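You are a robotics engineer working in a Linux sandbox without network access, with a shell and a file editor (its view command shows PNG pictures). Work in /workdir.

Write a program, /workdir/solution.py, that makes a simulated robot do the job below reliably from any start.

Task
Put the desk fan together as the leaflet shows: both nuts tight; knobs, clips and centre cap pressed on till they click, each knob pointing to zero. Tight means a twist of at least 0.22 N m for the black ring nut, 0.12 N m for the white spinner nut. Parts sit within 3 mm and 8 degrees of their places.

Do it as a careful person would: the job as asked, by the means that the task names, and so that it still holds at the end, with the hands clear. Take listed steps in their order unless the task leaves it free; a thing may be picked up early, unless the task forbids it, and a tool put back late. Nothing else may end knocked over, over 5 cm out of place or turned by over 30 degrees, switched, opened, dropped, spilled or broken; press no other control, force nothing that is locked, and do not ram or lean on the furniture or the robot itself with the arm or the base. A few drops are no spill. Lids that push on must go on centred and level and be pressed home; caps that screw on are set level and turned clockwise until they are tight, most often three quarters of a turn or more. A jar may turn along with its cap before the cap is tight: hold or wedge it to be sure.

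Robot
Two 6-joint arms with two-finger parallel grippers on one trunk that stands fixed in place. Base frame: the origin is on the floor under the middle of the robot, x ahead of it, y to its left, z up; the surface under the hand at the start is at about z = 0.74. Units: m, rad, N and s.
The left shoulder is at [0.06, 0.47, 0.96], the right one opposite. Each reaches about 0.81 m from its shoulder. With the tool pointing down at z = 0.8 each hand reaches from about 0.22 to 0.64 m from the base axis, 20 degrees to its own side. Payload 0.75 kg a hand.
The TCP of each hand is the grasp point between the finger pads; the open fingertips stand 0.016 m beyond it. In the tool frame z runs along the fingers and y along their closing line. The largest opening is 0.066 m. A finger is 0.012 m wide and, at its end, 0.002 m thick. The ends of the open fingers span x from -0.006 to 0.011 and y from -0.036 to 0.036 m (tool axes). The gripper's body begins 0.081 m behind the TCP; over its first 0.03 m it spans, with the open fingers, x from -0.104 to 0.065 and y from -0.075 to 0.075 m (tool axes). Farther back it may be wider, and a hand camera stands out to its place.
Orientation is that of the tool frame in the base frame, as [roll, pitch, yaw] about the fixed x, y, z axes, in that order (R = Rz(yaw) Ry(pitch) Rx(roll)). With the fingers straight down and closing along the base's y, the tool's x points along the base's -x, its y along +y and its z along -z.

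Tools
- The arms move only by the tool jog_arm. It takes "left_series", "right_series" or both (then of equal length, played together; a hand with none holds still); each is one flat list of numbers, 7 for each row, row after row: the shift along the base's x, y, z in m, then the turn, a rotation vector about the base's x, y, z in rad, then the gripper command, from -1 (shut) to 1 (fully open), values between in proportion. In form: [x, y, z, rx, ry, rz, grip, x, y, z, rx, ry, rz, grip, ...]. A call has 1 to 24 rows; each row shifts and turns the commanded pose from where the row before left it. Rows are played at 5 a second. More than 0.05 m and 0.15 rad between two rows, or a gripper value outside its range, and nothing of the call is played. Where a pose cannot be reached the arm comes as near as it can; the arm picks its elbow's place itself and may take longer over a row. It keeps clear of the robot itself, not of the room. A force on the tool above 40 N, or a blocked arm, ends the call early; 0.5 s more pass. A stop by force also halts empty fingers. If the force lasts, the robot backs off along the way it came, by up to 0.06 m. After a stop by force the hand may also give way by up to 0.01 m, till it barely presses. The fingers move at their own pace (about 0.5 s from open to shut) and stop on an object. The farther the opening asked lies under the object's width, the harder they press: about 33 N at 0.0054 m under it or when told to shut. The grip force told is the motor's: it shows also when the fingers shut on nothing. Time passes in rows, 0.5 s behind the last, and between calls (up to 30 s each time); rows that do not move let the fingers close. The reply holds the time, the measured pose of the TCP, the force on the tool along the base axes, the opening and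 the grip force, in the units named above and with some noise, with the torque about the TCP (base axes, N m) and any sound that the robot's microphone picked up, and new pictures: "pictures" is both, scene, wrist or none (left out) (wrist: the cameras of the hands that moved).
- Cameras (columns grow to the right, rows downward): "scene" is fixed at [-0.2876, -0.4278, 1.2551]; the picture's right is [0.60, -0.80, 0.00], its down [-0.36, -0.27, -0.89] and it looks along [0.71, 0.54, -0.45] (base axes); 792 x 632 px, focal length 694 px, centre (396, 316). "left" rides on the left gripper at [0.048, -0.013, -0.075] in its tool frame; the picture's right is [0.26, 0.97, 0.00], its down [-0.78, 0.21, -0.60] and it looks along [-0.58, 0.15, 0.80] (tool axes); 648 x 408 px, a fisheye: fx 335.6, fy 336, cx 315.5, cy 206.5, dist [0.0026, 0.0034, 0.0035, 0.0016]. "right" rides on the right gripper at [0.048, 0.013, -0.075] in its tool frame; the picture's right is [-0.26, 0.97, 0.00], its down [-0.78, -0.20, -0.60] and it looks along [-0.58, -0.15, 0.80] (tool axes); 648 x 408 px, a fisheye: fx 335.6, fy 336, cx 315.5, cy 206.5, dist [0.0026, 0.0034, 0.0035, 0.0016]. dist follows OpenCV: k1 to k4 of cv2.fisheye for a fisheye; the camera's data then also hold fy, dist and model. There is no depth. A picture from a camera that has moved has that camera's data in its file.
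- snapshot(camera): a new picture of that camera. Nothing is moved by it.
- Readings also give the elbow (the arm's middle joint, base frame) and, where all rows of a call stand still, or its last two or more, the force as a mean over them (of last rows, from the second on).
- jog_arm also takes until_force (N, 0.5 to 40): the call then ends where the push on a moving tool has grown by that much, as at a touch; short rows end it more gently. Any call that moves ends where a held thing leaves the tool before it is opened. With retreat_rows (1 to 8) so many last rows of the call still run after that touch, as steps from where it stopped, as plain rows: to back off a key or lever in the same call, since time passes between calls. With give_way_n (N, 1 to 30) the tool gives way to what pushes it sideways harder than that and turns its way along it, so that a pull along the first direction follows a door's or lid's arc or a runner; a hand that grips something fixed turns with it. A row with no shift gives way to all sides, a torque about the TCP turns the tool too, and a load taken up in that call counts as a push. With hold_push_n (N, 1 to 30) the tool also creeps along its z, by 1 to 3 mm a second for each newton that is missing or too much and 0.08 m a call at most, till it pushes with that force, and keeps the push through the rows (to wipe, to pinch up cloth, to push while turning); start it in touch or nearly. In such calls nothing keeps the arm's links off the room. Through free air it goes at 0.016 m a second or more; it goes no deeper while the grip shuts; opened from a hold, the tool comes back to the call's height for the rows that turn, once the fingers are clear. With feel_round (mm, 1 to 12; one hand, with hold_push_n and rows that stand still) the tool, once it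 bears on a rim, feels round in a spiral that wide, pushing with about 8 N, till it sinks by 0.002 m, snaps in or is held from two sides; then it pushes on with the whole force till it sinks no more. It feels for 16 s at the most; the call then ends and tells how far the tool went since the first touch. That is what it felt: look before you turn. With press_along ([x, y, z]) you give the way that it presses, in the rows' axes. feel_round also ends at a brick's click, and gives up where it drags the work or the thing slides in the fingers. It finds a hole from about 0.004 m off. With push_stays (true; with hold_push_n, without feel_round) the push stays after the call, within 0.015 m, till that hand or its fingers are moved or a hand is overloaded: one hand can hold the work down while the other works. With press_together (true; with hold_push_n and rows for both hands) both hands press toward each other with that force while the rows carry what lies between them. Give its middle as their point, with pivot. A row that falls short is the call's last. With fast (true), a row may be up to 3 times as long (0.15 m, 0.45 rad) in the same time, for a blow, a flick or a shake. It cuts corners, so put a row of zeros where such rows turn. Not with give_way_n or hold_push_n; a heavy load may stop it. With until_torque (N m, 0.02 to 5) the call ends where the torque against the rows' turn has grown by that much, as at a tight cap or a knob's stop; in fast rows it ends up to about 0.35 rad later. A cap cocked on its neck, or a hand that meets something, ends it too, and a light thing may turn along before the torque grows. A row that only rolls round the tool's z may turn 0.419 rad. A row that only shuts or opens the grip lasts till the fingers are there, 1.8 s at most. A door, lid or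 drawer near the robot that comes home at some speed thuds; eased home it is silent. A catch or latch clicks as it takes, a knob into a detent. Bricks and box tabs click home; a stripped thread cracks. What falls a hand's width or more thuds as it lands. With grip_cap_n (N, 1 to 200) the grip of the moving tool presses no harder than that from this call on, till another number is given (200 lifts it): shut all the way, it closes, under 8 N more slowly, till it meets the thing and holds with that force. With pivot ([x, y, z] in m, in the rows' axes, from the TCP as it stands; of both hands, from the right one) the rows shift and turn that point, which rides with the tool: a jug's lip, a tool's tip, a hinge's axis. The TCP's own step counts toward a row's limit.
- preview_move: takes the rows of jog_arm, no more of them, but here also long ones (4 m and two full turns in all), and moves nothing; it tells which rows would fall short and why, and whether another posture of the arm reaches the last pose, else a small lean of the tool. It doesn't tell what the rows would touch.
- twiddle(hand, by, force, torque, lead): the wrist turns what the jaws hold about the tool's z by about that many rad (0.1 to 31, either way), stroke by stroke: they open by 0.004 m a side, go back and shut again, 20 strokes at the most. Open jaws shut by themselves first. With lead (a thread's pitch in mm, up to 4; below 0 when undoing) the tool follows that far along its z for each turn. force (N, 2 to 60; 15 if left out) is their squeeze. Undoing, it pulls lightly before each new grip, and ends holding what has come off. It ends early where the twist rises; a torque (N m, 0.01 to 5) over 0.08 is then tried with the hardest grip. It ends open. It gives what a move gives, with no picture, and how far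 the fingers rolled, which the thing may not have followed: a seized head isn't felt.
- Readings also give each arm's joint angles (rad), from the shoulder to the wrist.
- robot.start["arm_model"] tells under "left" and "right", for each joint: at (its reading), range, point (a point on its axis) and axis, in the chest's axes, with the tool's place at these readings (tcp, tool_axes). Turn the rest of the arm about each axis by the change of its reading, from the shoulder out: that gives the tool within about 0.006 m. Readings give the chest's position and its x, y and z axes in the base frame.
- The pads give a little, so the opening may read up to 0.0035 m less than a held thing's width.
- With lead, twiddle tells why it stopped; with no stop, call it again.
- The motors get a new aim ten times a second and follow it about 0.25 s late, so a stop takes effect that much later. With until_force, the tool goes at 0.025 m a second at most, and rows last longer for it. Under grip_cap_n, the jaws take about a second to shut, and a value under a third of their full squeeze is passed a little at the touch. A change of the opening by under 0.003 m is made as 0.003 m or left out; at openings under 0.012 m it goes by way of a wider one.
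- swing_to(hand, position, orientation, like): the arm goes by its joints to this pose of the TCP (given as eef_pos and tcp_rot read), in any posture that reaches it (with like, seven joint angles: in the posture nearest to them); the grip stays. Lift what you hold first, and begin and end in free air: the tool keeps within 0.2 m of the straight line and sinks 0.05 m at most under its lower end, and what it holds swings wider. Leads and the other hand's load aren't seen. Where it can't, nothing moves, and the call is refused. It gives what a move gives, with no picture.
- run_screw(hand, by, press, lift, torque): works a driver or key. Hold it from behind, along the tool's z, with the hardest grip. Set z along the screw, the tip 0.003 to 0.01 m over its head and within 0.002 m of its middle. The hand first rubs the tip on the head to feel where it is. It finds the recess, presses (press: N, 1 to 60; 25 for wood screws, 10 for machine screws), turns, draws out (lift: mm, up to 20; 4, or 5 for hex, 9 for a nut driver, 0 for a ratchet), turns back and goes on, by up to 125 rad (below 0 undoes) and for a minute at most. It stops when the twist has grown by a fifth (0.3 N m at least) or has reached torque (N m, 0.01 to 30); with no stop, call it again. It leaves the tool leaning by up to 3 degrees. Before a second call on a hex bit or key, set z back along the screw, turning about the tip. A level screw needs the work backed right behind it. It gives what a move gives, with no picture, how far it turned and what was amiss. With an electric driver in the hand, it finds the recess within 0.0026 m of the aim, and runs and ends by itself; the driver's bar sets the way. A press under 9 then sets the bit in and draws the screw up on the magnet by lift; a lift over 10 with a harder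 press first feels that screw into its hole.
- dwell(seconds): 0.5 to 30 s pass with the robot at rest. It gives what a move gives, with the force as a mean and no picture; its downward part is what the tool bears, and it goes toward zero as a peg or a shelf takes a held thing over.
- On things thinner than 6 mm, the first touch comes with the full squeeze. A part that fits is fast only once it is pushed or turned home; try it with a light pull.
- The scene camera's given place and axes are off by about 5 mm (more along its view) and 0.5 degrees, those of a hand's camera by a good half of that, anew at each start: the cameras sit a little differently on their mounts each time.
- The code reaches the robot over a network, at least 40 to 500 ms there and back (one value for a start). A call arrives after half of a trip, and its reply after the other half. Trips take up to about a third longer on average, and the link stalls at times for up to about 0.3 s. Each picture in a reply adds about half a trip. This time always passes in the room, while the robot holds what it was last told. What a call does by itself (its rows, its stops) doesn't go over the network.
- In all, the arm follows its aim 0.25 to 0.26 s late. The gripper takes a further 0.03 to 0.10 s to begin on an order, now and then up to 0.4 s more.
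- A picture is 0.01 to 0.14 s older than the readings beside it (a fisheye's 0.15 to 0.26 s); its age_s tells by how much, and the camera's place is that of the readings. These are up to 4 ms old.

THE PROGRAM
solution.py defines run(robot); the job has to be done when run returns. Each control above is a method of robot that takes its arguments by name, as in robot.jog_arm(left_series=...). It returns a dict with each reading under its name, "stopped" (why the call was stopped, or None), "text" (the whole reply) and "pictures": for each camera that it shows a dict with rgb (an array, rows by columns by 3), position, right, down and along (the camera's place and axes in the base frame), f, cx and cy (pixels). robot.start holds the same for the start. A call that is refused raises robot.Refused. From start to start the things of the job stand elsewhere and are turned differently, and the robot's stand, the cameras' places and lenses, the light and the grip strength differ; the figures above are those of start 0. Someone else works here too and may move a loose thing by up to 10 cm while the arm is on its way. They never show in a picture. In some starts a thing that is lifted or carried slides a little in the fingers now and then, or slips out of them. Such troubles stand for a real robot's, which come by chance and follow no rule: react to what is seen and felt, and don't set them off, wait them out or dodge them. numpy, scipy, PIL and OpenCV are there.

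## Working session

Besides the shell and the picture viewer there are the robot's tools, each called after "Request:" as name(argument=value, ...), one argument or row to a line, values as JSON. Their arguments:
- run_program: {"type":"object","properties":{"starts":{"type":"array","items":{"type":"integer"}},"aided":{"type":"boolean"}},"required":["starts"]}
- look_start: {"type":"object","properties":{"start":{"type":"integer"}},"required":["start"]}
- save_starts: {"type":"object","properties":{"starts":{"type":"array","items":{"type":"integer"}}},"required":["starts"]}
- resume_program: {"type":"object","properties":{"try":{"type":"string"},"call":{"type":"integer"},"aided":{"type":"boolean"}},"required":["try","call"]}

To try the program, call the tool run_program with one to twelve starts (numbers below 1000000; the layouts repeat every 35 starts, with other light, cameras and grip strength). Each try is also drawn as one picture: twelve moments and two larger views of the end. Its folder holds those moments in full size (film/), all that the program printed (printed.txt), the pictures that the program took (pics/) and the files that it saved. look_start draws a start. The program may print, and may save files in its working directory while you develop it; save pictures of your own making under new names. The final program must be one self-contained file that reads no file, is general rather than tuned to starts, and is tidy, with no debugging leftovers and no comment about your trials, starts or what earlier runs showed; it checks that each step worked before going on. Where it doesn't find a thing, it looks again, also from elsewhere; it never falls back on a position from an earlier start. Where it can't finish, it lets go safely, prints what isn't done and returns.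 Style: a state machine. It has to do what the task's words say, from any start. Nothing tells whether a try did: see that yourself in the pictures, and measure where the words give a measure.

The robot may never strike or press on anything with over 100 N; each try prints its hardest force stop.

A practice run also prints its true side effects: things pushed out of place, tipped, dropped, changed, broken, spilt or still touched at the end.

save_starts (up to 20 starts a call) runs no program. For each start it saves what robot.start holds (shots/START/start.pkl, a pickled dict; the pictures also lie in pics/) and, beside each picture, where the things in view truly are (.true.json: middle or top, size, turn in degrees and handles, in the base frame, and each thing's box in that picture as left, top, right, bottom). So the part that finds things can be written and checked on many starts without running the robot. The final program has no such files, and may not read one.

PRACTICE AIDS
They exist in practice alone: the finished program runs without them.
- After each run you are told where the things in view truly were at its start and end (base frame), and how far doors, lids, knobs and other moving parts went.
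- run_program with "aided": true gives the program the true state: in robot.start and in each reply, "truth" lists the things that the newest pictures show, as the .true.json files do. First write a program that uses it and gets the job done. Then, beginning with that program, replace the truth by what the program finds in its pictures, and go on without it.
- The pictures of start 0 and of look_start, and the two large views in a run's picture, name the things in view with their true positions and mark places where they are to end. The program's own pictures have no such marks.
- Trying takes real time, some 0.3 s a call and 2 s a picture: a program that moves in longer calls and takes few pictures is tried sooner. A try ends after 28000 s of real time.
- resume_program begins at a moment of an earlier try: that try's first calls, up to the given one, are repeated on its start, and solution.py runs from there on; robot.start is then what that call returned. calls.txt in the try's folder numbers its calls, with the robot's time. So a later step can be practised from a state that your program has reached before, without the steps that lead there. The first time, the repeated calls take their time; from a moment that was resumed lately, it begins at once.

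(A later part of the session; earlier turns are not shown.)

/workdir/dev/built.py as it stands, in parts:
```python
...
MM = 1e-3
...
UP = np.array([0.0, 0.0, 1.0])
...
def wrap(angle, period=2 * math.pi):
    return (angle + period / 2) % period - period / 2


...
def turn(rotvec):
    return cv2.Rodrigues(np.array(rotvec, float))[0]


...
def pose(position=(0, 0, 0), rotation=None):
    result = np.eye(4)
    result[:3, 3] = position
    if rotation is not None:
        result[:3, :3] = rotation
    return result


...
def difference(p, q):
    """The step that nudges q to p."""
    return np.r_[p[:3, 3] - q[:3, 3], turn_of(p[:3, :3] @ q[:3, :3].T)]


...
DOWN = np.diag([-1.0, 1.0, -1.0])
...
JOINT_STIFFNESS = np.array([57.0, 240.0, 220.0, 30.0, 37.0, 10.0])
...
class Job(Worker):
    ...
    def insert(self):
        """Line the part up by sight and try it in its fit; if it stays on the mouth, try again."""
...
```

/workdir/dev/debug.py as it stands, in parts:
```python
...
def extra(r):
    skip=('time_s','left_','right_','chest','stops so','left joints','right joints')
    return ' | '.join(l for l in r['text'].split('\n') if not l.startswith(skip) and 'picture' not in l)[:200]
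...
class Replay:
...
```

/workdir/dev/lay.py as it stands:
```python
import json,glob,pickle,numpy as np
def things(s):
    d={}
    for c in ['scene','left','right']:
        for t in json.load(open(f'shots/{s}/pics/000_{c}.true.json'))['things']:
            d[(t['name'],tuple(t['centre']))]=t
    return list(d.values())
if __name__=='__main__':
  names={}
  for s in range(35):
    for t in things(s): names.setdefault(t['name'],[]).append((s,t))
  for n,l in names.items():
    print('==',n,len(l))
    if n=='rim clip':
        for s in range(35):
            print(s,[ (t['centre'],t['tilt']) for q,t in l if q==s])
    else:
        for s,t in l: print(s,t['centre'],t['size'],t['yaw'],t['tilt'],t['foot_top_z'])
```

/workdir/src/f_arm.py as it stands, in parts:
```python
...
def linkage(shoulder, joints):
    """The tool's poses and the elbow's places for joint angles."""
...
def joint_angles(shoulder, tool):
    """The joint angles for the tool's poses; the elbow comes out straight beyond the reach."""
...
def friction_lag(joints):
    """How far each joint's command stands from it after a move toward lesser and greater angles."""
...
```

```bash
cd /workdir && cat > dev/t_wrench.py <<'E'
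import sys; sys.path.insert(0,'/workdir/dev')
import debug
from debug import *
np.set_printoptions(precision=2,suppress=True,linewidth=220)
r=Replay(sys.argv[1],0,10**9)
for name,side in(('left',1),('right',-1)):
    sh=np.array([0.06,0.47*side,0.96]); D=[]
    def rp(d): return pose(d[name+'_eef_pos'],Rotation.from_euler('xyz',d[name+'_tcp_rot']).as_matrix())
    d0=r.R[0][3]; P0=pose(np.array(d0[name+'_eef_pos'])+7*MM*UP,DOWN); C=np.eye(4); shift=np.zeros(3); R=np.eye(3)
    for n in sorted(r.R)[1:]:
        _,nm,kw,d=r.R[n]
        if d.get('stopped'): break
        if name+'_series' not in kw: continue
        rows=np.array(kw[name+'_series']).reshape(-1,7)
        for row in rows: shift=shift+row[:3]; R=turn(row[3:6])@R
        if abs(rows[-1,:6]).max()>1e-9: continue
        q=joint_angles(sh,rp(d)); T=linkage(sh,q)[0]
        J=np.array([difference(t,T) for t in linkage(sh,q+1e-6*np.eye(6))[0]]).T/1e-6
        tau=-J.T@np.r_[d[name+'_contact_force'],d[name+'_torque']]
        D.append((shift,R,q,tau,np.mean(friction_lag(q),0),np.array(d[name+'_joint angles'])[[0,1,3,4,5,6]]))
    q,tau,sag,qr=(np.array([x[i] for x in D]) for i in(2,3,4,5))
    def ahead(x): return np.array([joint_angles(sh,pose(P0[:3,3]+x[:3]+s,R@turn(x[3:6])@DOWN)) for s,R,*_ in D])-q
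    def res(x): return (wrap(ahead(x)-sag)-tau*x[6:12]).ravel()
    o=least_squares(res,np.r_[np.zeros(6),1/JOINT_STIFFNESS],loss='soft_l1',f_scale=.002,x_scale=.01)
    E=res(o.x).reshape(-1,6)*1e3
    print(name,len(D),'start err',o.x[:6]*1e3,'k',1/o.x[6:],'\n resid mad',np.median(abs(E),0)*1.48,'mean',np.median(E,0),'sd ahead',np.median(abs(ahead(o.x)-sag),0)*1480,'\n q-qread',np.median(q-qr,0)*1e3,np.std(q-qr,0)*1e3)
E
python dev/t_wrench.py runs/035_start24; python dev/t_wrench.py runs/035_start7; python - <<'E'
import sys; sys.path.insert(0,'/workdir/dev')
from debug import *
r=Replay('/workdir/runs/037_start24',163,10**9)
for n in list(range(360,412))+list(range(598,619)):
    d=r.R[n][3]; t=[(t['name'][:9],t['yaw']) for t in d.get('truth',[]) if t['name'] in('black ring nut','desk fan stand','white spinner nut')]
    if t: print(n,t)
E
```

```text
left 337 start err [ 0.58 -0.77  1.11 -1.22 -3.05 -1.37] k [  349.94   183.5    424.2    141.77 -1228.74   252.31] 
 resid mad [ 3.61 16.71 10.11  3.86  7.53  5.57] mean [ 0.78  3.14  1.47 -0.7   1.67 -0.01] sd ahead [ 3.49 18.65 11.58  3.91  7.59  5.56] 
 q-qread [-1105.78    -0.48     0.01   -66.22     0.08   -38.  ] [ 706.42    0.84    1.3   383.6     1.33 1720.96]
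right 168 start err [-0.31 -0.41  0.74  4.43 -3.01  2.5 ] k [ 1350.13  1154.85   379.86   190.55  -870.37 -1753.91] 
 resid mad [ 3.54 17.15  7.96  3.02  6.68  5.98] mean [-0.26  5.71  2.08  0.25  2.33 -0.36] sd ahead [ 3.51 16.48  9.81  3.28  7.46  6.01] 
 q-qread [ 0.01 -0.56 -0.   -0.14  0.07  0.94] [0.72 0.89 1.3  1.3  1.14 1.41]
left 207 start err [-0.99  0.19  1.76 -7.13 -0.89 -4.51] k [ 593.34  231.97  359.58   71.75 1675.37   80.74] 
 resid mad [ 2.17 14.24  7.64  3.42  6.16  4.67] mean [ 0.37  4.02  3.03 -0.19  0.99 -0.06] sd ahead [ 2.05 18.49 11.06  3.79  6.37  4.57] 
 q-qread [-1831.39    -0.37     0.11   -70.14     0.31 -1504.71] [ 683.      1.04    1.65  349.74    1.62 2755.56]
right 77 start err [ 0.13 -0.53 -1.11  1.91 -2.61  3.24] k [  192.27   245.71   384.34   142.59 -2068.42    33.37] 
 resid mad [ 4.29 16.31  6.66  3.18  6.    4.55] mean [ 0.73  5.22  1.62 -0.31  1.4  -0.04] sd ahead [ 3.42 16.27 10.43  3.19  5.64  5.28] 
 q-qread [ 0.12 -0.79  0.2   0.07  0.06  0.56] [0.7  0.84 1.41 1.13 1.28 1.21]
360 [('desk fan ', -84.0), ('black rin', -124.0), ('white spi', 15.0)]
361 [('desk fan ', -84.0), ('black rin', -124.0), ('white spi', 15.0)]
362 [('desk fan ', -84.0), ('black rin', -124.0), ('white spi', 15.0)]
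363 [('desk fan ', -84.0), ('black rin', -124.0), ('white spi', 15.0)]
364 [('desk fan ', -84.0), ('black rin', -124.0), ('white spi', 15.0)]
365 [('desk fan ', -84.0), ('black rin', -124.0), ('white spi', 15.0)]
366 [('desk fan ', -84.0), ('black rin', -124.0), ('white spi', 15.0)]
367 [('desk fan ', -84.0), ('black rin', -124.0), ('white spi', 15.0)]
368 [('desk fan ', -84.0), ('black rin', -124.0), ('white spi', 15.0)]
369 [('desk fan ', -84.0), ('black rin', 116.0), ('white spi', 14.0)]
370 [('desk fan ', -84.0), ('black rin', 116.0), ('white spi', 14.0)]
371 [('desk fan ', -84.0), ('black rin', 116.0), ('white spi', 14.0)]
372 [('desk fan ', -84.0), ('black rin', 114.0), ('white spi', 14.0)]
373 [('desk fan ', -84.0), ('black rin', 112.0), ('white spi', 14.0)]
374 [('desk fan ', -84.0), ('black rin', 109.0), ('white spi', 14.0)]
375 [('desk fan ', -84.0), ('black rin', 108.0), ('white spi', 14.0)]
376 [('desk fan ', -84.0), ('black rin', 107.0), ('white spi', 14.0)]
377 [('desk fan ', -84.0), ('black rin', 106.0), ('white spi', 14.0)]
378 [('desk fan ', -84.0), ('black rin', 105.0), ('white spi', 14.0)]
379 [('desk fan ', -84.0), ('black rin', 104.0), ('white spi', 14.0)]
380 [('desk fan ', -84.0), ('black rin', 104.0), ('white spi', 14.0)]
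381 [('desk fan ', -84.0), ('black rin', 103.0), ('white spi', 14.0)]
382 [('desk fan ', -84.0), ('black rin', 102.0), ('white spi', 14.0)]
383 [('desk fan ', -84.0), ('black rin', 102.0), ('white spi', 14.0)]
384 [('desk fan ', -84.0), ('black rin', 102.0), ('white spi', 14.0)]
385 [('desk fan ', -84.0), ('black rin', 102.0), ('white spi', 14.0)]
386 [('desk fan ', -84.0), ('black rin', 102.0), ('white spi', 14.0)]
387 [('desk fan ', -84.0), ('black rin', 102.0), ('white spi', 14.0)]
388 [('desk fan ', -84.0), ('black rin', 102.0), ('white spi', 14.0)]
389 [('desk fan ', -84.0), ('black rin', 102.0), ('white spi', 14.0)]
390 [('desk fan ', -84.0), ('black rin', 102.0), ('white spi', 14.0)]
391 [('desk fan ', -84.0), ('black rin', 102.0), ('white spi', 14.0)]
392 [('desk fan ', -84.0), ('black rin', 102.0), ('white spi', 14.0)]
393 [('desk fan ', -84.0), ('black rin', 102.0), ('white spi', 14.0)]
394 [('desk fan ', -84.0), ('black rin', 102.0), ('white spi', 14.0)]
395 [('desk fan ', -84.0), ('black rin', 102.0), ('white spi', 14.0)]
396 [('desk fan ', -84.0), ('black rin', 112.0), ('white spi', 14.0)]
397 [('desk fan ', -84.0), ('black rin', 113.0), ('white spi', 14.0)]
398 [('desk fan ', -84.0), ('black rin', 113.0), ('white spi', 14.0)]
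399 [('desk fan ', -84.0), ('black rin', 111.0), ('white spi', 14.0)]
400 [('desk fan ', -84.0), ('black rin', 110.0), ('white spi', 14.0)]
401 [('desk fan ', -84.0), ('black rin', 108.0), ('white spi', 14.0)]
402 [('desk fan ', -84.0), ('black rin', 106.0), ('white spi', 14.0)]
403 [('desk fan ', -85.0), ('black rin', 105.0), ('white spi', 14.0)]
404 [('desk fan ', -85.0), ('black rin', 104.0), ('white spi', 14.0)]
405 [('desk fan ', -85.0), ('black rin', 103.0), ('white spi', 14.0)]
406 [('desk fan ', -85.0), ('black rin', 102.0), ('white spi', 14.0)]
407 [('desk fan ', -85.0), ('black rin', 102.0), ('white spi', 14.0)]
408 [('desk fan ', -85.0), ('black rin', 101.0), ('white spi', 14.0)]
409 [('desk fan ', -84.0), ('black rin', 101.0), ('white spi', 14.0)]
410 [('desk fan ', -84.0), ('black rin', 102.0), ('white spi', 14.0)]
411 [('desk fan ', -84.0), ('black rin', 102.0), ('white spi', 14.0)]
598 [('desk fan ', -84.0), ('black rin', 102.0), ('white spi', 24.0)]
599 [('desk fan ', -84.0), ('black rin', 102.0), ('white spi', 24.0)]
600 [('desk fan ', -84.0), ('black rin', 102.0), ('white spi', 24.0)]
601 [('desk fan ', -84.0), ('black rin', 102.0), ('white spi', 24.0)]
602 [('desk fan ', -84.0), ('black rin', 102.0), ('white spi', 24.0)]
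603 [('desk fan ', -84.0), ('black rin', 102.0), ('white spi', 24.0)]
604 [('desk fan ', -84.0), ('black rin', 102.0), ('white spi', 24.0)]
605 [('desk fan ', -84.0), ('black rin', 102.0), ('white spi', 24.0)]
606 [('desk fan ', -84.0), ('black rin', 102.0), ('white spi', 24.0)]
607 [('desk fan ', -84.0), ('black rin', 102.0), ('white spi', 24.0)]
608 [('desk fan ', -84.0), ('black rin', 102.0), ('white spi', 24.0)]
609 [('desk fan ', -84.0), ('black rin', 102.0), ('white spi', 24.0)]
610 [('desk fan ', -84.0), ('black rin', 102.0), ('white spi', -101.0)]
611 [('desk fan ', -84.0), ('black rin', 102.0), ('white spi', -101.0)]
612 [('desk fan ', -84.0), ('black rin', 102.0), ('white spi', -101.0)]
613 [('desk fan ', -84.0), ('black rin', 102.0), ('white spi', -101.0)]
614 [('desk fan ', -84.0), ('black rin', 102.0), ('white spi', -101.0)]
615 [('desk fan ', -84.0), ('black rin', 102.0), ('white spi', -101.0)]
616 [('desk fan ', -84.0), ('black rin', 102.0), ('white spi', -101.0)]
617 [('desk fan ', -84.0), ('black rin', 102.0), ('white spi', -101.0)]
618 [('desk fan ', -84.0), ('black rin', 102.0), ('white spi', -101.0)]
```

```bash
cd /workdir && python - <<'E'
import sys; sys.path.insert(0,'/workdir/dev')
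from debug import *
r=Replay('/workdir/runs/037_start24',163,10**9)
sh=np.array([0.06,0.47,0.96]); cum=0
for n in [300,303,313,316,326,329,333,336,341,344,347,350,360,363]+list(range(366,387))+list(range(393,412))+[549,552,555,558,563,566,576,579]+list(range(607,619)):
    _,nm,kw,d=r.R[n]
    T=pose(d['left_eef_pos'],Rotation.from_euler('xyz',d['left_tcp_rot']).as_matrix()); q=joint_angles(sh,T)
    rows=np.array(kw['left_series']).reshape(-1,7); c=rows[:,3:6].sum(0)@T[:3,2]
    print(n,f'cmd {c:.3f} q {q[5]:.3f} twist {-np.array(d["left_torque"])@T[:3,2]:.3f} Fz {d["left_contact_force"][2]} z {T[2,3]*1e3:.1f} gf {d["left_gripper_force"]}',[t['yaw'] for t in d['truth'] if t['name']==('black ring nut' if n<500 else 'white spinner nut')],end=' | ' if n%2 else '\n')
print(r.R[396][3]['text'][-400:])
E
grep -l "tight" runs/0[12]*/printed.txt | head; grep -h "tighten\|crack" runs/0[12]*/printed.txt | cut -c1-150 | head -50
```

```text
runs/020_start24/printed.txt
runs/022_start24/printed.txt
runs/023_start24/printed.txt
  tighten -1.663 -0.21  ([0.36, 0.018, 0.846], -39.0) ([0.338, 0.018, 0.82], -89.0)
  tighten -1.665 0.16  ([0.36, 0.018, 0.846], -39.0) ([0.338, 0.018, 0.82], -89.0)
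  tighten -1.646 0.32  ([0.36, 0.018, 0.846], -40.0) ([0.338, 0.018, 0.82], -89.0)
  tighten -1.632 0.32  ([0.36, 0.018, 0.846], -40.0) ([0.338, 0.018, 0.82], -89.0)
  tighten -1.623 0.34  ([0.36, 0.018, 0.846], -41.0) ([0.338, 0.018, 0.82], -89.0)
  tighten -1.171 -0.03  ([0.363, 0.028, 0.897], -31.0) ([0.341, 0.025, 0.82], -83.0)
  tighten -1.131 0.04  ([0.363, 0.028, 0.897], -31.0) ([0.341, 0.025, 0.82], -83.0)
  tighten -1.105 -0.02  ([0.363, 0.028, 0.897], -31.0) ([0.341, 0.025, 0.82], -83.0)
  tighten -1.07 0.02  ([0.363, 0.028, 0.897], -31.0) ([0.341, 0.025, 0.82], -83.0)
  tighten -1.032 0.01  ([0.363, 0.028, 0.897], -31.0) ([0.341, 0.026, 0.82], -83.0)
  tighten -1.0 0.05  ([0.363, 0.028, 0.897], -31.0) ([0.341, 0.026, 0.82], -83.0)
  tighten -0.97 0.0  ([0.363, 0.028, 0.897], -31.0) ([0.341, 0.026, 0.82], -83.0)
  tighten -0.931 0.03  ([0.363, 0.028, 0.897], -31.0) ([0.341, 0.026, 0.82], -83.0)
  tighten -0.902 0.01  ([0.363, 0.028, 0.897], -31.0) ([0.341, 0.026, 0.82], -83.0)
  tighten -0.862 0.0  ([0.363, 0.028, 0.897], -31.0) ([0.341, 0.026, 0.82], -83.0)
  tighten -0.838 0.01  ([0.363, 0.028, 0.897], -31.0) ([0.341, 0.026, 0.82], -83.0)
  tighten -0.799 -0.02  ([0.363, 0.028, 0.897], -31.0) ([0.341, 0.026, 0.82], -83.0)
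  tighten -0.757 0.01  ([0.363, 0.028, 0.897], -31.0) ([0.341, 0.026, 0.82], -83.0)
  tighten -0.719 0.02  ([0.363, 0.028, 0.897], -31.0) ([0.341, 0.026, 0.82], -83.0)
  tighten -0.694 0.02  ([0.363, 0.028, 0.897], -31.0) ([0.341, 0.026, 0.82], -83.0)
  tighten -0.655 0.05  ([0.363, 0.028, 0.897], -31.0) ([0.341, 0.026, 0.82], -83.0)
  tighten -0.629 0.02  ([0.363, 0.028, 0.897], -31.0) ([0.341, 0.026, 0.82], -83.0)
  tighten -0.591 -0.01  ([0.363, 0.028, 0.897], -31.0) ([0.341, 0.026, 0.82], -83.0)
  tighten -0.557 0.0  ([0.363, 0.028, 0.897], -31.0) ([0.341, 0.026, 0.82], -83.0)
  tighten -0.518 0.01  ([0.363, 0.028, 0.897], -31.0) ([0.341, 0.026, 0.82], -83.0)
  tighten 1.044 -0.03  ([0.364, 0.027, 0.89], -8.0) ([0.342, 0.024, 0.82], -84.0)
  tighten 1.058 0.23  ([0.364, 0.027, 0.89], -9.0) ([0.342, 0.024, 0.82], -84.0)Traceback (most recent call last):
  File "<stdin>", line 7, in <module>
KeyError: 'left_eef_pos'
```

```bash
cd /workdir && python - <<'E'
import sys; sys.path.insert(0,'/workdir/dev')
from debug import *
r=Replay('/workdir/runs/037_start24',163,10**9)
sh=np.array([0.06,0.47,0.96]); cum=0; k=0
for n in [303,313,316,326,329,333,336,341,344,347,350,360,363]+list(range(366,385))+list(range(394,411))+[549,552,555,558,563,566,576,579]+list(range(608,617)):
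    _,nm,kw,d=r.R[n]
    if 'left_eef_pos' not in d: continue
    T=pose(d['left_eef_pos'],Rotation.from_euler('xyz',d['left_tcp_rot']).as_matrix()); q=joint_angles(sh,T)
    rows=np.array(kw['left_series']).reshape(-1,7); c=rows[:,3:6].sum(0)@T[:3,2]; k+=1
    print(n,f'c {c:.3f} q {q[5]:.3f} M {-np.array(d["left_torque"])@T[:3,2]:.2f} Fz {d["left_contact_force"][2]} z {T[2,3]*1e3:.1f}',[t['yaw'] for t in d['truth'] if t['name']==('black ring nut' if n<500 else 'white spinner nut')][0],end=' | ' if k%3 else '\n')
print(r.R[396][3]['text'][-330:])
E
```

```text
303 c -5.089 q -2.598 M -0.02 Fz -1.4 z 859.0 176.0 | 313 c 5.111 q 2.488 M 0.04 Fz 7.9 z 860.4 -117.0 | 316 c -5.087 q -2.597 M -0.04 Fz 0.5 z 863.7 -117.0
326 c 5.088 q 2.488 M 0.05 Fz 3.9 z 862.7 -47.0 | 329 c -5.086 q -2.596 M -0.05 Fz 1.1 z 863.5 -47.0 | 333 c 5.099 q 2.491 M 0.07 Fz 7.6 z 861.6 23.0
336 c -5.097 q -2.605 M 0.01 Fz -1.0 z 863.3 23.0 | 341 c 5.111 q 2.489 M 0.04 Fz 4.0 z 860.5 91.0 | 344 c -5.087 q -2.601 M -0.00 Fz 0.3 z 860.0 91.0
347 c 5.104 q 2.486 M 0.02 Fz 7.0 z 858.8 160.0 | 350 c -5.085 q -2.599 M -0.01 Fz -1.5 z 857.9 160.0 | 360 c 5.084 q 2.487 M 0.05 Fz 1.8 z 859.5 -124.0
363 c -5.085 q -2.601 M 0.01 Fz -2.9 z 859.6 -124.0 | 366 c 0.000 q -2.602 M 0.01 Fz -2.3 z 858.8 -124.0 | 367 c 0.000 q -2.602 M -0.01 Fz -0.1 z 859.1 -124.0
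368 c -0.001 q -2.601 M -0.02 Fz 6.2 z 859.1 -124.0 | 369 c 5.101 q -0.240 M -0.03 Fz 0.1 z 858.5 116.0 | 370 c 0.000 q -0.241 M -0.07 Fz 4.5 z 858.4 116.0
371 c -0.002 q -0.242 M -0.05 Fz 2.1 z 858.5 116.0 | 372 c 0.050 q -0.210 M 0.09 Fz 1.5 z 858.5 114.0 | 373 c 0.042 q -0.167 M 0.07 Fz 2.5 z 858.5 112.0
374 c 0.044 q -0.126 M 0.14 Fz 2.9 z 858.5 109.0 | 375 c 0.034 q -0.098 M 0.12 Fz 1.8 z 858.4 108.0 | 376 c 0.037 q -0.057 M 0.16 Fz 4.2 z 858.3 107.0
377 c 0.031 q -0.033 M 0.24 Fz 2.1 z 858.3 106.0 | 378 c 0.019 q -0.015 M 0.24 Fz 5.7 z 858.3 105.0 | 379 c 0.019 q 0.001 M 0.26 Fz 3.8 z 858.2 104.0
380 c 0.017 q 0.016 M 0.26 Fz 2.7 z 858.2 104.0 | 381 c 0.017 q 0.034 M 0.30 Fz 0.5 z 858.2 103.0 | 382 c 0.012 q 0.045 M 0.28 Fz 2.5 z 858.2 102.0
383 c 0.015 q 0.053 M 0.33 Fz 2.5 z 858.1 102.0 | 384 c 0.000 q 0.086 M -0.02 Fz 1.7 z 858.0 102.0 | 394 c 0.000 q -2.619 M 0.01 Fz -0.5 z 861.3 102.0
395 c -0.003 q -2.616 M -0.03 Fz 3.5 z 861.3 102.0 | 396 c 5.116 q -2.435 M -0.04 Fz 2.7 z 859.6 112.0 | 397 c 0.000 q -2.447 M -0.07 Fz -0.5 z 859.7 113.0
398 c -0.012 q -2.451 M -0.10 Fz 0.7 z 859.7 113.0 | 399 c 0.050 q -2.425 M 0.11 Fz 0.9 z 859.6 111.0 | 400 c 0.038 q -2.394 M 0.16 Fz -0.5 z 859.6 110.0
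401 c 0.031 q -2.365 M 0.12 Fz 0.2 z 859.6 108.0 | 402 c 0.036 q -2.329 M 0.20 Fz 1.9 z 859.6 106.0 | 403 c 0.026 q -2.307 M 0.22 Fz 0.2 z 859.6 105.0
404 c 0.023 q -2.290 M 0.22 Fz 2.2 z 859.6 104.0 | 405 c 0.022 q -2.268 M 0.30 Fz 2.5 z 859.6 103.0 | 406 c 0.011 q -2.262 M 0.27 Fz 1.4 z 859.6 102.0
407 c 0.015 q -2.247 M 0.30 Fz 1.0 z 859.6 102.0 | 408 c 0.011 q -2.233 M 0.33 Fz 0.8 z 859.6 101.0 | 409 c -0.053 q -2.240 M -0.04 Fz -12.0 z 859.9 101.0
410 c 0.000 q -2.243 M 0.01 Fz -1.6 z 862.5 102.0 | 549 c 5.096 q 2.492 M 0.08 Fz 5.2 z 907.8 34.0 | 552 c -5.088 q -2.602 M 0.00 Fz -1.0 z 907.0 34.0
555 c 5.102 q 2.498 M 0.05 Fz 0.3 z 905.5 106.0 | 558 c -5.095 q -2.592 M 0.01 Fz -2.4 z 905.5 106.0 | 563 c 5.089 q 2.492 M 0.05 Fz 7.0 z 906.4 175.0
566 c -5.091 q -2.602 M -0.02 Fz -1.5 z 910.7 175.0 | 576 c 5.105 q 2.491 M 0.06 Fz 2.3 z 905.6 -117.0 | 579 c -5.090 q -2.601 M 0.01 Fz 1.4 z 908.0 -117.0
608 c 0.000 q -2.598 M -0.00 Fz 2.0 z 905.6 24.0 | 609 c -0.003 q -2.597 M 0.02 Fz 5.5 z 905.3 24.0 | 610 c 5.096 q 0.268 M -0.06 Fz -1.1 z 900.6 -101.0
611 c 0.000 q 0.268 M -0.08 Fz 4.3 z 900.5 -101.0 | 612 c -0.000 q 0.268 M -0.08 Fz 0.2 z 900.5 -101.0 | 613 c 0.048 q 0.289 M 0.14 Fz -0.2 z 900.6 -101.0
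614 c 0.018 q 0.309 M 0.19 Fz 4.2 z 900.6 -101.0 | 615 c 0.010 q 0.314 M 0.21 Fz 2.0 z 900.6 -101.0 | 616 c -0.031 q 0.309 M -0.02 Fz -9.2 z 901.4 -101.0
.422, 0.253]
right_elbow: [-0.0139, -0.4871, 1.2561]
left joints allow a turn about the tool's z of: [5.411, -0.524]
chest position: [-0.0001, 0.0001, 0.96]
chest axes: [[1.0, 0.0, 0.0], [0.0, 1.0, 0.0], [0.0, 0.0, 1.0]]
stopped in row 3 (left hand): the torque grew by the amount asked; the commanded pose is now the measured one
```

```bash
cd /workdir && cat > dev/crops.py <<'E'
"""crops.py run x0 y0 x1 y1 n1 n2 ... -> view/c.jpg (coordinates in the 2x overlay)"""
import sys,cv2,numpy as np
run=sys.argv[1]; x0,y0,x1,y1=map(int,sys.argv[2:6]); ims=[]
for n in sys.argv[6:]:
    im=cv2.imread(f'{run}/ov/{int(n):04d}.jpg' if not run.startswith('view') else f'view/ov/{int(n):04d}.jpg')[y0:y1,x0:x1].copy(); cv2.putText(im,n,(5,25),0,.8,(0,255,255),2); ims.append(im)
c=2 if len(ims) in(2,4) else min(3,len(ims))
while len(ims)%c: ims.append(ims[0]*0)
im=np.vstack([np.hstack(ims[i:i+c]) for i in range(0,len(ims),c)]); s=min(1,1500/im.shape[1])
cv2.imwrite('view/c.jpg',cv2.resize(im,None,fx=s,fy=s,interpolation=cv2.INTER_AREA))
E
python dev/crops.py runs/037_start24 300 0 1000 480 713 717 727 742
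```

```text
(no output)
```

View /workdir/view/c.jpg

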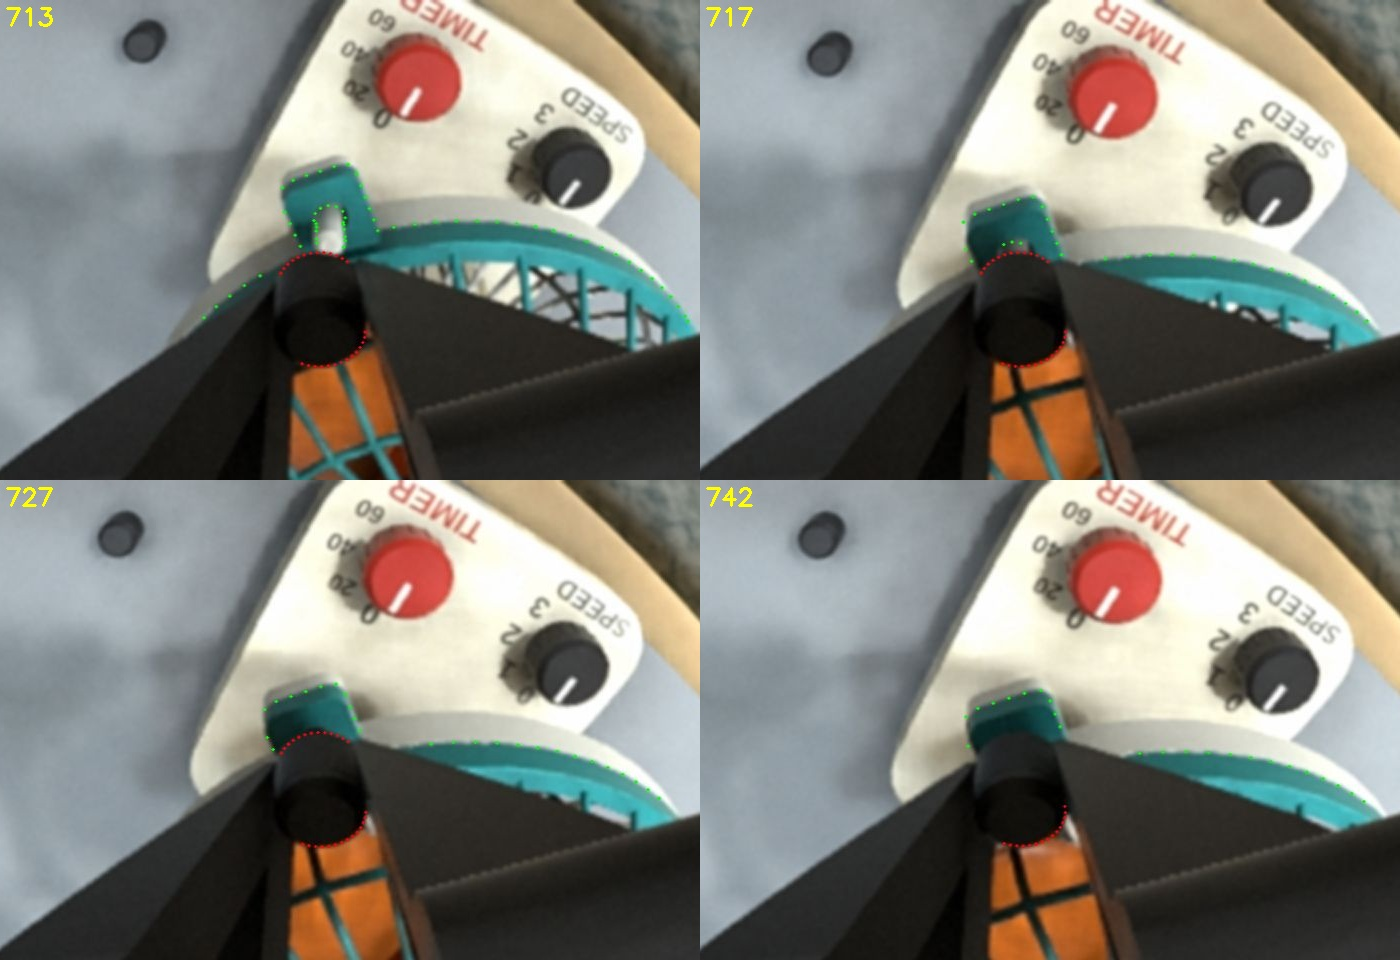

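```bash
cd /workdir && python - <<'E'
import sys; sys.path.insert(0,'dev')
import debug
from debug import *
np.set_printoptions(precision=3,suppress=True,linewidth=220)
r=debug.Replay('runs/037_start24',163,10**9)
for n in list(range(873,894)):
    e=r.R[n]; d=e[3]
    if 'right_eef_pos' in d:
        rows=np.array(e[2].get('right_series',[0]*7)).reshape(-1,7)
        print(n,len(rows),np.round(rows[:,:3].sum(0)*1e3),d['right_eef_pos'],np.array(d['right_joint angles'])[[1,3,5]],d['right_contact_force'],debug.extra(d)[:40])
E
cat dev/t_plan.py
```

```text
873 5 [ -2.  -3. -10.] [0.4096, 0.0807, 0.897] [1.012 0.501 1.288] [-6.0, -8.5, 19.1] 
874 6 [ 9. 11. 54.] [0.4098, 0.0808, 0.8978] [1.028 0.468 1.311] [2.3, 3.2, 1.9] 
875 3 [0. 0. 0.] [0.4097, 0.0811, 0.8933] [1.028 0.483 1.297] [8.2, 14.2, 0.3] 
876 5 [-0. -1.  8.] [0.4096, 0.0809, 0.9129] [1.068 0.337 1.407] [-6.3, -11.1, -0.8] 
877 3 [0. 0. 0.] [0.4096, 0.0808, 0.9133] [1.077 0.321 1.417] [-5.4, -9.7, -1.2] 
878 3 [ 2.  0. -1.] [0.4097, 0.0814, 0.9122] [1.094 0.288 1.431] [-4.6, -7.8, 0.7] 
879 3 [ 1. -0. -0.] [0.4101, 0.0816, 0.9119] [1.1   0.279 1.435] [-1.5, 0.2, 7.9] 
880 3 [ 1. -0.  0.] [0.41, 0.0815, 0.9122] [1.096 0.284 1.431] [-4.8, -7.1, 1.6] 
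881 3 [ 1. -0. -0.] [0.4101, 0.0814, 0.9123] [1.101 0.274 1.438] [-4.4, -6.2, 0.5] 
882 3 [ 1. -1. -0.] [0.4149, 0.0791, 0.9122] [1.122 0.23  1.459] [-1.0, -1.7, 1.0] 
883 3 [-4.  3.  0.] [0.4157, 0.078, 0.9098] [1.098 0.29  1.428] [-3.7, -7.2, 0.4] 
884 3 [-3.  2.  1.] [0.4145, 0.0793, 0.9117] [1.114 0.253 1.447] [-1.8, -5.0, 1.5] 
885 8 [ 0.  1. 13.] [0.4103, 0.0836, 0.9126] [1.133 0.209 1.463] [0.9, 2.0, -1.5] 
886 9 [ -5.  -3. -34.] [0.409, 0.0827, 0.9112] [1.073 0.335 1.4  ] [3.8, 5.9, 14.0] 
887 6 [ -4.  -5. -16.] [0.4091, 0.0823, 0.9111] [1.087 0.307 1.419] [-1.2, -3.9, 16.1] 
888 6 [ -3.  -4. -14.] [0.4093, 0.0826, 0.9111] [1.11  0.26  1.443] [6.2, 7.6, 24.7] 
889 5 [ -2.  -3. -12.] [0.4072, 0.0802, 0.9098] [1.145 0.19  1.497] [2.2, 1.1, 28.7] heard: snap
890 8 [ 9. 13. 70.] [0.4068, 0.0815, 0.9149] [1.178 0.108 1.532] [2.8, 5.1, 2.6] 
891 2 [-1. -2.  5.] [0.4045, 0.0793, 0.9107] [1.18  0.115 1.543] [1.9, 2.1, -2.3] 
892 1 [-2.  1. -4.] [0.4032, 0.081, 0.911] [1.18  0.115 1.541] [-0.8, -1.1, -2.1] 
893 3 [0. 0. 0.] [0.4024, 0.0815, 0.9109] [1.18  0.115 1.541] [-2.2, -3.3, -2.7] 
from t_cal import *
from h_room import *
from lay import things as truths
import os; os.chdir('/workdir')
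KINDS={k.name:k for k in ORDER+(STAND,)}
def true_room(s):
    link=Link(Fake(pickle.load(open(f'shots/{s}/start.pkl','rb')))); arms=[Arm(link,h) for h in('left','right')]
    T=truths(s); b=[t for t in T if 'board' in t['name']][0]; board=Board.__new__(Board); board.pose=pose([*b['centre'][:2],BOARD_Z],rot_z((b['yaw']+90)*DEG)); things=[]
    for k,(n,c) in NM.items():
        for t in T:
            if t['name']==n:
                R=rot_z(board.outward(np.array(t['centre'])))@rot_y(t['tilt']*DEG)@rot_z(t['yaw']*DEG-board.outward(np.array(t['centre'])))
                things.append(Thing(KINDS[k],pose(np.array(t['centre'])-R@np.array(c)*MM,R)))
    stand=[t for t in things if t.kind is STAND][0]; things.remove(stand)
    return Room(arms,board,Fan(stand.pose),things)
def desc(p):
    if p is None: return 'NONE'
    T=p.grasp; return f"{p.thing.kind.name[:3]} {p.arm.name[0]}{math.asin(np.clip(T[2,0],-1,1))/-DEG:.0f}/{p.cost:.1f}"+('' if p.mounts or p.thing.kind is STAND else '>'+str(tuple(int(x) for x in p.goal[:2,3]*1e3)).replace(' ',''))
if __name__=='__main__':
  for s in (range(int(sys.argv[1]),35,2) if len(sys.argv)<3 else map(int,sys.argv[2:])):
    room=true_room(s); t0=time.time(); out=[]
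    if len(room.things)<13: out.append(f'only {len(room.things)}')
    for i in range(26):
        if len(room.fan.parts)==13: break
        if not any(t.kind is room.fan.due for t in room.things): room.fan.parts.append(Thing(room.fan.due,room.fan.free_seats(room.fan.due)[0])); continue
        p=room.next_plan()
        if p is None: out.append('NONE '+room.fan.due.name); break
        if not p.mounts or p.cost>2.2: out.append(desc(p))
        if p.thing.kind is STAND: room.fan.pose=p.goal[-1]
        elif p.mounts: room.things.remove(p.thing); room.fan.parts.append(Thing(p.thing.kind,inverse(room.fan.pose)@p.goal))
        else:
            g=p.goal; t=tilt_of(g); R=turn_between(g[:3,2],UP if t<45*DEG else unit(g[:3,2]*[1,1,0]) if t<135*DEG else -UP)@g[:3,:3]
            p.thing.pose=lying(p.thing.kind,Thing(p.thing.kind,g).middle[:2],R,room.board.ground(g[:3,3]))
    else: out.append('LOOP')
    print(s,', '.join(out),round(time.time()-t0),flush=True)
```

```bash
cd /workdir && ls -la src dev && wc -l src/* && cat src/header.txt && cat src/f_arm.py
```

```text
dev:
total 316
drwxr-xr-x 3 agent agent   4096 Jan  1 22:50 .
drwxr-xr-x 9 agent agent   4096 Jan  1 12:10 ..
drwxr-xr-x 2 agent agent   4096 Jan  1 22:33 __pycache__
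-rw-r--r-- 1 agent agent   3287 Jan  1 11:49 ba0.py
-rw-r--r-- 1 agent agent   2061 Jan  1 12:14 ba1.py
-rw-r--r-- 1 agent agent   1745 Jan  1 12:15 ba2.py
-rw-r--r-- 1 agent agent   3818 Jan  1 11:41 base.py
-rw-r--r-- 1 agent agent    738 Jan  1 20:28 build.py
-rw-r--r-- 1 agent agent 113162 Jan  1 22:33 built.py
-rw-r--r-- 1 agent agent    907 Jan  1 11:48 cam.py
-rw-r--r-- 1 agent agent    652 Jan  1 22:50 crops.py
-rw-r--r-- 1 agent agent   1477 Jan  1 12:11 data.py
-rw-r--r-- 1 agent agent   8220 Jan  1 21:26 debug.py
-rw-r--r-- 1 agent agent   3049 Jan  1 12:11 g_finger.py
-rw-r--r-- 1 agent agent   2605 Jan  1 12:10 g_finger0.py
-rw-r--r-- 1 agent agent   3045 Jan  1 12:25 g_parts.py
-rw-r--r-- 1 agent agent   1660 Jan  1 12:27 g_prop.py
-rw-r--r-- 1 agent agent   1142 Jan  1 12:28 g_prop2.py
-rw-r--r-- 1 agent agent   3599 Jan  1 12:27 g_small.py
-rw-r--r-- 1 agent agent    849 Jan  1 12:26 g_small0.py
-rw-r--r-- 1 agent agent   1661 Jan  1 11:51 g_stand.py
-rw-r--r-- 1 agent agent   1334 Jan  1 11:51 g_stand2.py
-rw-r--r-- 1 agent agent   2142 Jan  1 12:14 g_stand3.py
-rw-r--r-- 1 agent agent   3164 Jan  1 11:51 geo.py
-rw-r--r-- 1 agent agent    861 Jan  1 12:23 id1.py
-rw-r--r-- 1 agent agent    848 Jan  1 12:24 id2.py
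-rw-r--r-- 1 agent agent   1123 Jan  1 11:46 kin.py
-rw-r--r-- 1 agent agent    653 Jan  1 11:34 lay.py
-rw-r--r-- 1 agent agent   1279 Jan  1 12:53 off.py
-rw-r--r-- 1 agent agent   1771 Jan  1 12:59 off2.py
-rw-r--r-- 1 agent agent   1236 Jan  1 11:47 plot.py
-rw-r--r-- 1 agent agent   1039 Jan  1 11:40 show.py
-rw-r--r-- 1 agent agent   1574 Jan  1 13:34 stiff.py
-rw-r--r-- 1 agent agent    725 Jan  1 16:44 sv.py
-rw-r--r-- 1 agent agent   2512 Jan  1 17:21 t_cal.py
-rw-r--r-- 1 agent agent    718 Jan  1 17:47 t_crop.py
-rw-r--r-- 1 agent agent   1434 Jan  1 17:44 t_find.py
-rw-r--r-- 1 agent agent   1164 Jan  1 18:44 t_hole.py
-rw-r--r-- 1 agent agent    648 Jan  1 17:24 t_map.py
-rw-r--r-- 1 agent agent   2293 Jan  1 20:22 t_plan.py
-rw-r--r-- 1 agent agent    234 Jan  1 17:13 t_scene.py
-rw-r--r-- 1 agent agent    836 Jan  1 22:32 t_settle.py
-rw-r--r-- 1 agent agent    801 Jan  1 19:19 t_why.py
-rw-r--r-- 1 agent agent   1705 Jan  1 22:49 t_wrench.py
-rw-r--r-- 1 agent agent    949 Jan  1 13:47 trace.py
-rw-r--r-- 1 agent agent   1383 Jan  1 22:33 x_stir.py
-rw-r--r-- 1 agent agent   9807 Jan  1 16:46 xp.py
-rw-r--r-- 1 agent agent    656 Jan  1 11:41 zoom.py

src:
total 148
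drwxr-xr-x 3 agent agent  4096 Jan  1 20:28 .
drwxr-xr-x 9 agent agent  4096 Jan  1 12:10 ..
drwxr-xr-x 2 agent agent  4096 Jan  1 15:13 __pycache__
-rw-r--r-- 1 agent agent  2367 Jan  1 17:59 a_geometry.py
-rw-r--r-- 1 agent agent  9402 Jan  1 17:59 b_shapes.py
-rw-r--r-- 1 agent agent  9730 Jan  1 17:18 c_view.py
-rw-r--r-- 1 agent agent  2707 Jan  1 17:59 d_fingers.py
-rw-r--r-- 1 agent agent  7063 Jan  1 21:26 e_parts.py
-rw-r--r-- 1 agent agent 13578 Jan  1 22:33 f_arm.py
-rw-r--r-- 1 agent agent 15257 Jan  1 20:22 g_finding.py
-rw-r--r-- 1 agent agent 26180 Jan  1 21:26 h_room.py
-rw-r--r-- 1 agent agent   409 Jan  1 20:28 header.txt
-rw-r--r-- 1 agent agent 10246 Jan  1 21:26 i_skills.py
-rw-r--r-- 1 agent agent 16543 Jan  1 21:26 j_job.py
      0 src/__pycache__
    101 src/a_geometry.py
    190 src/b_shapes.py
    178 src/c_view.py
     58 src/d_fingers.py
    138 src/e_parts.py
    291 src/f_arm.py
    286 src/g_finding.py
    481 src/h_room.py
      7 src/header.txt
    194 src/i_skills.py
    350 src/j_job.py
   2274 totalwc: src/__pycache__: Is a directory
```

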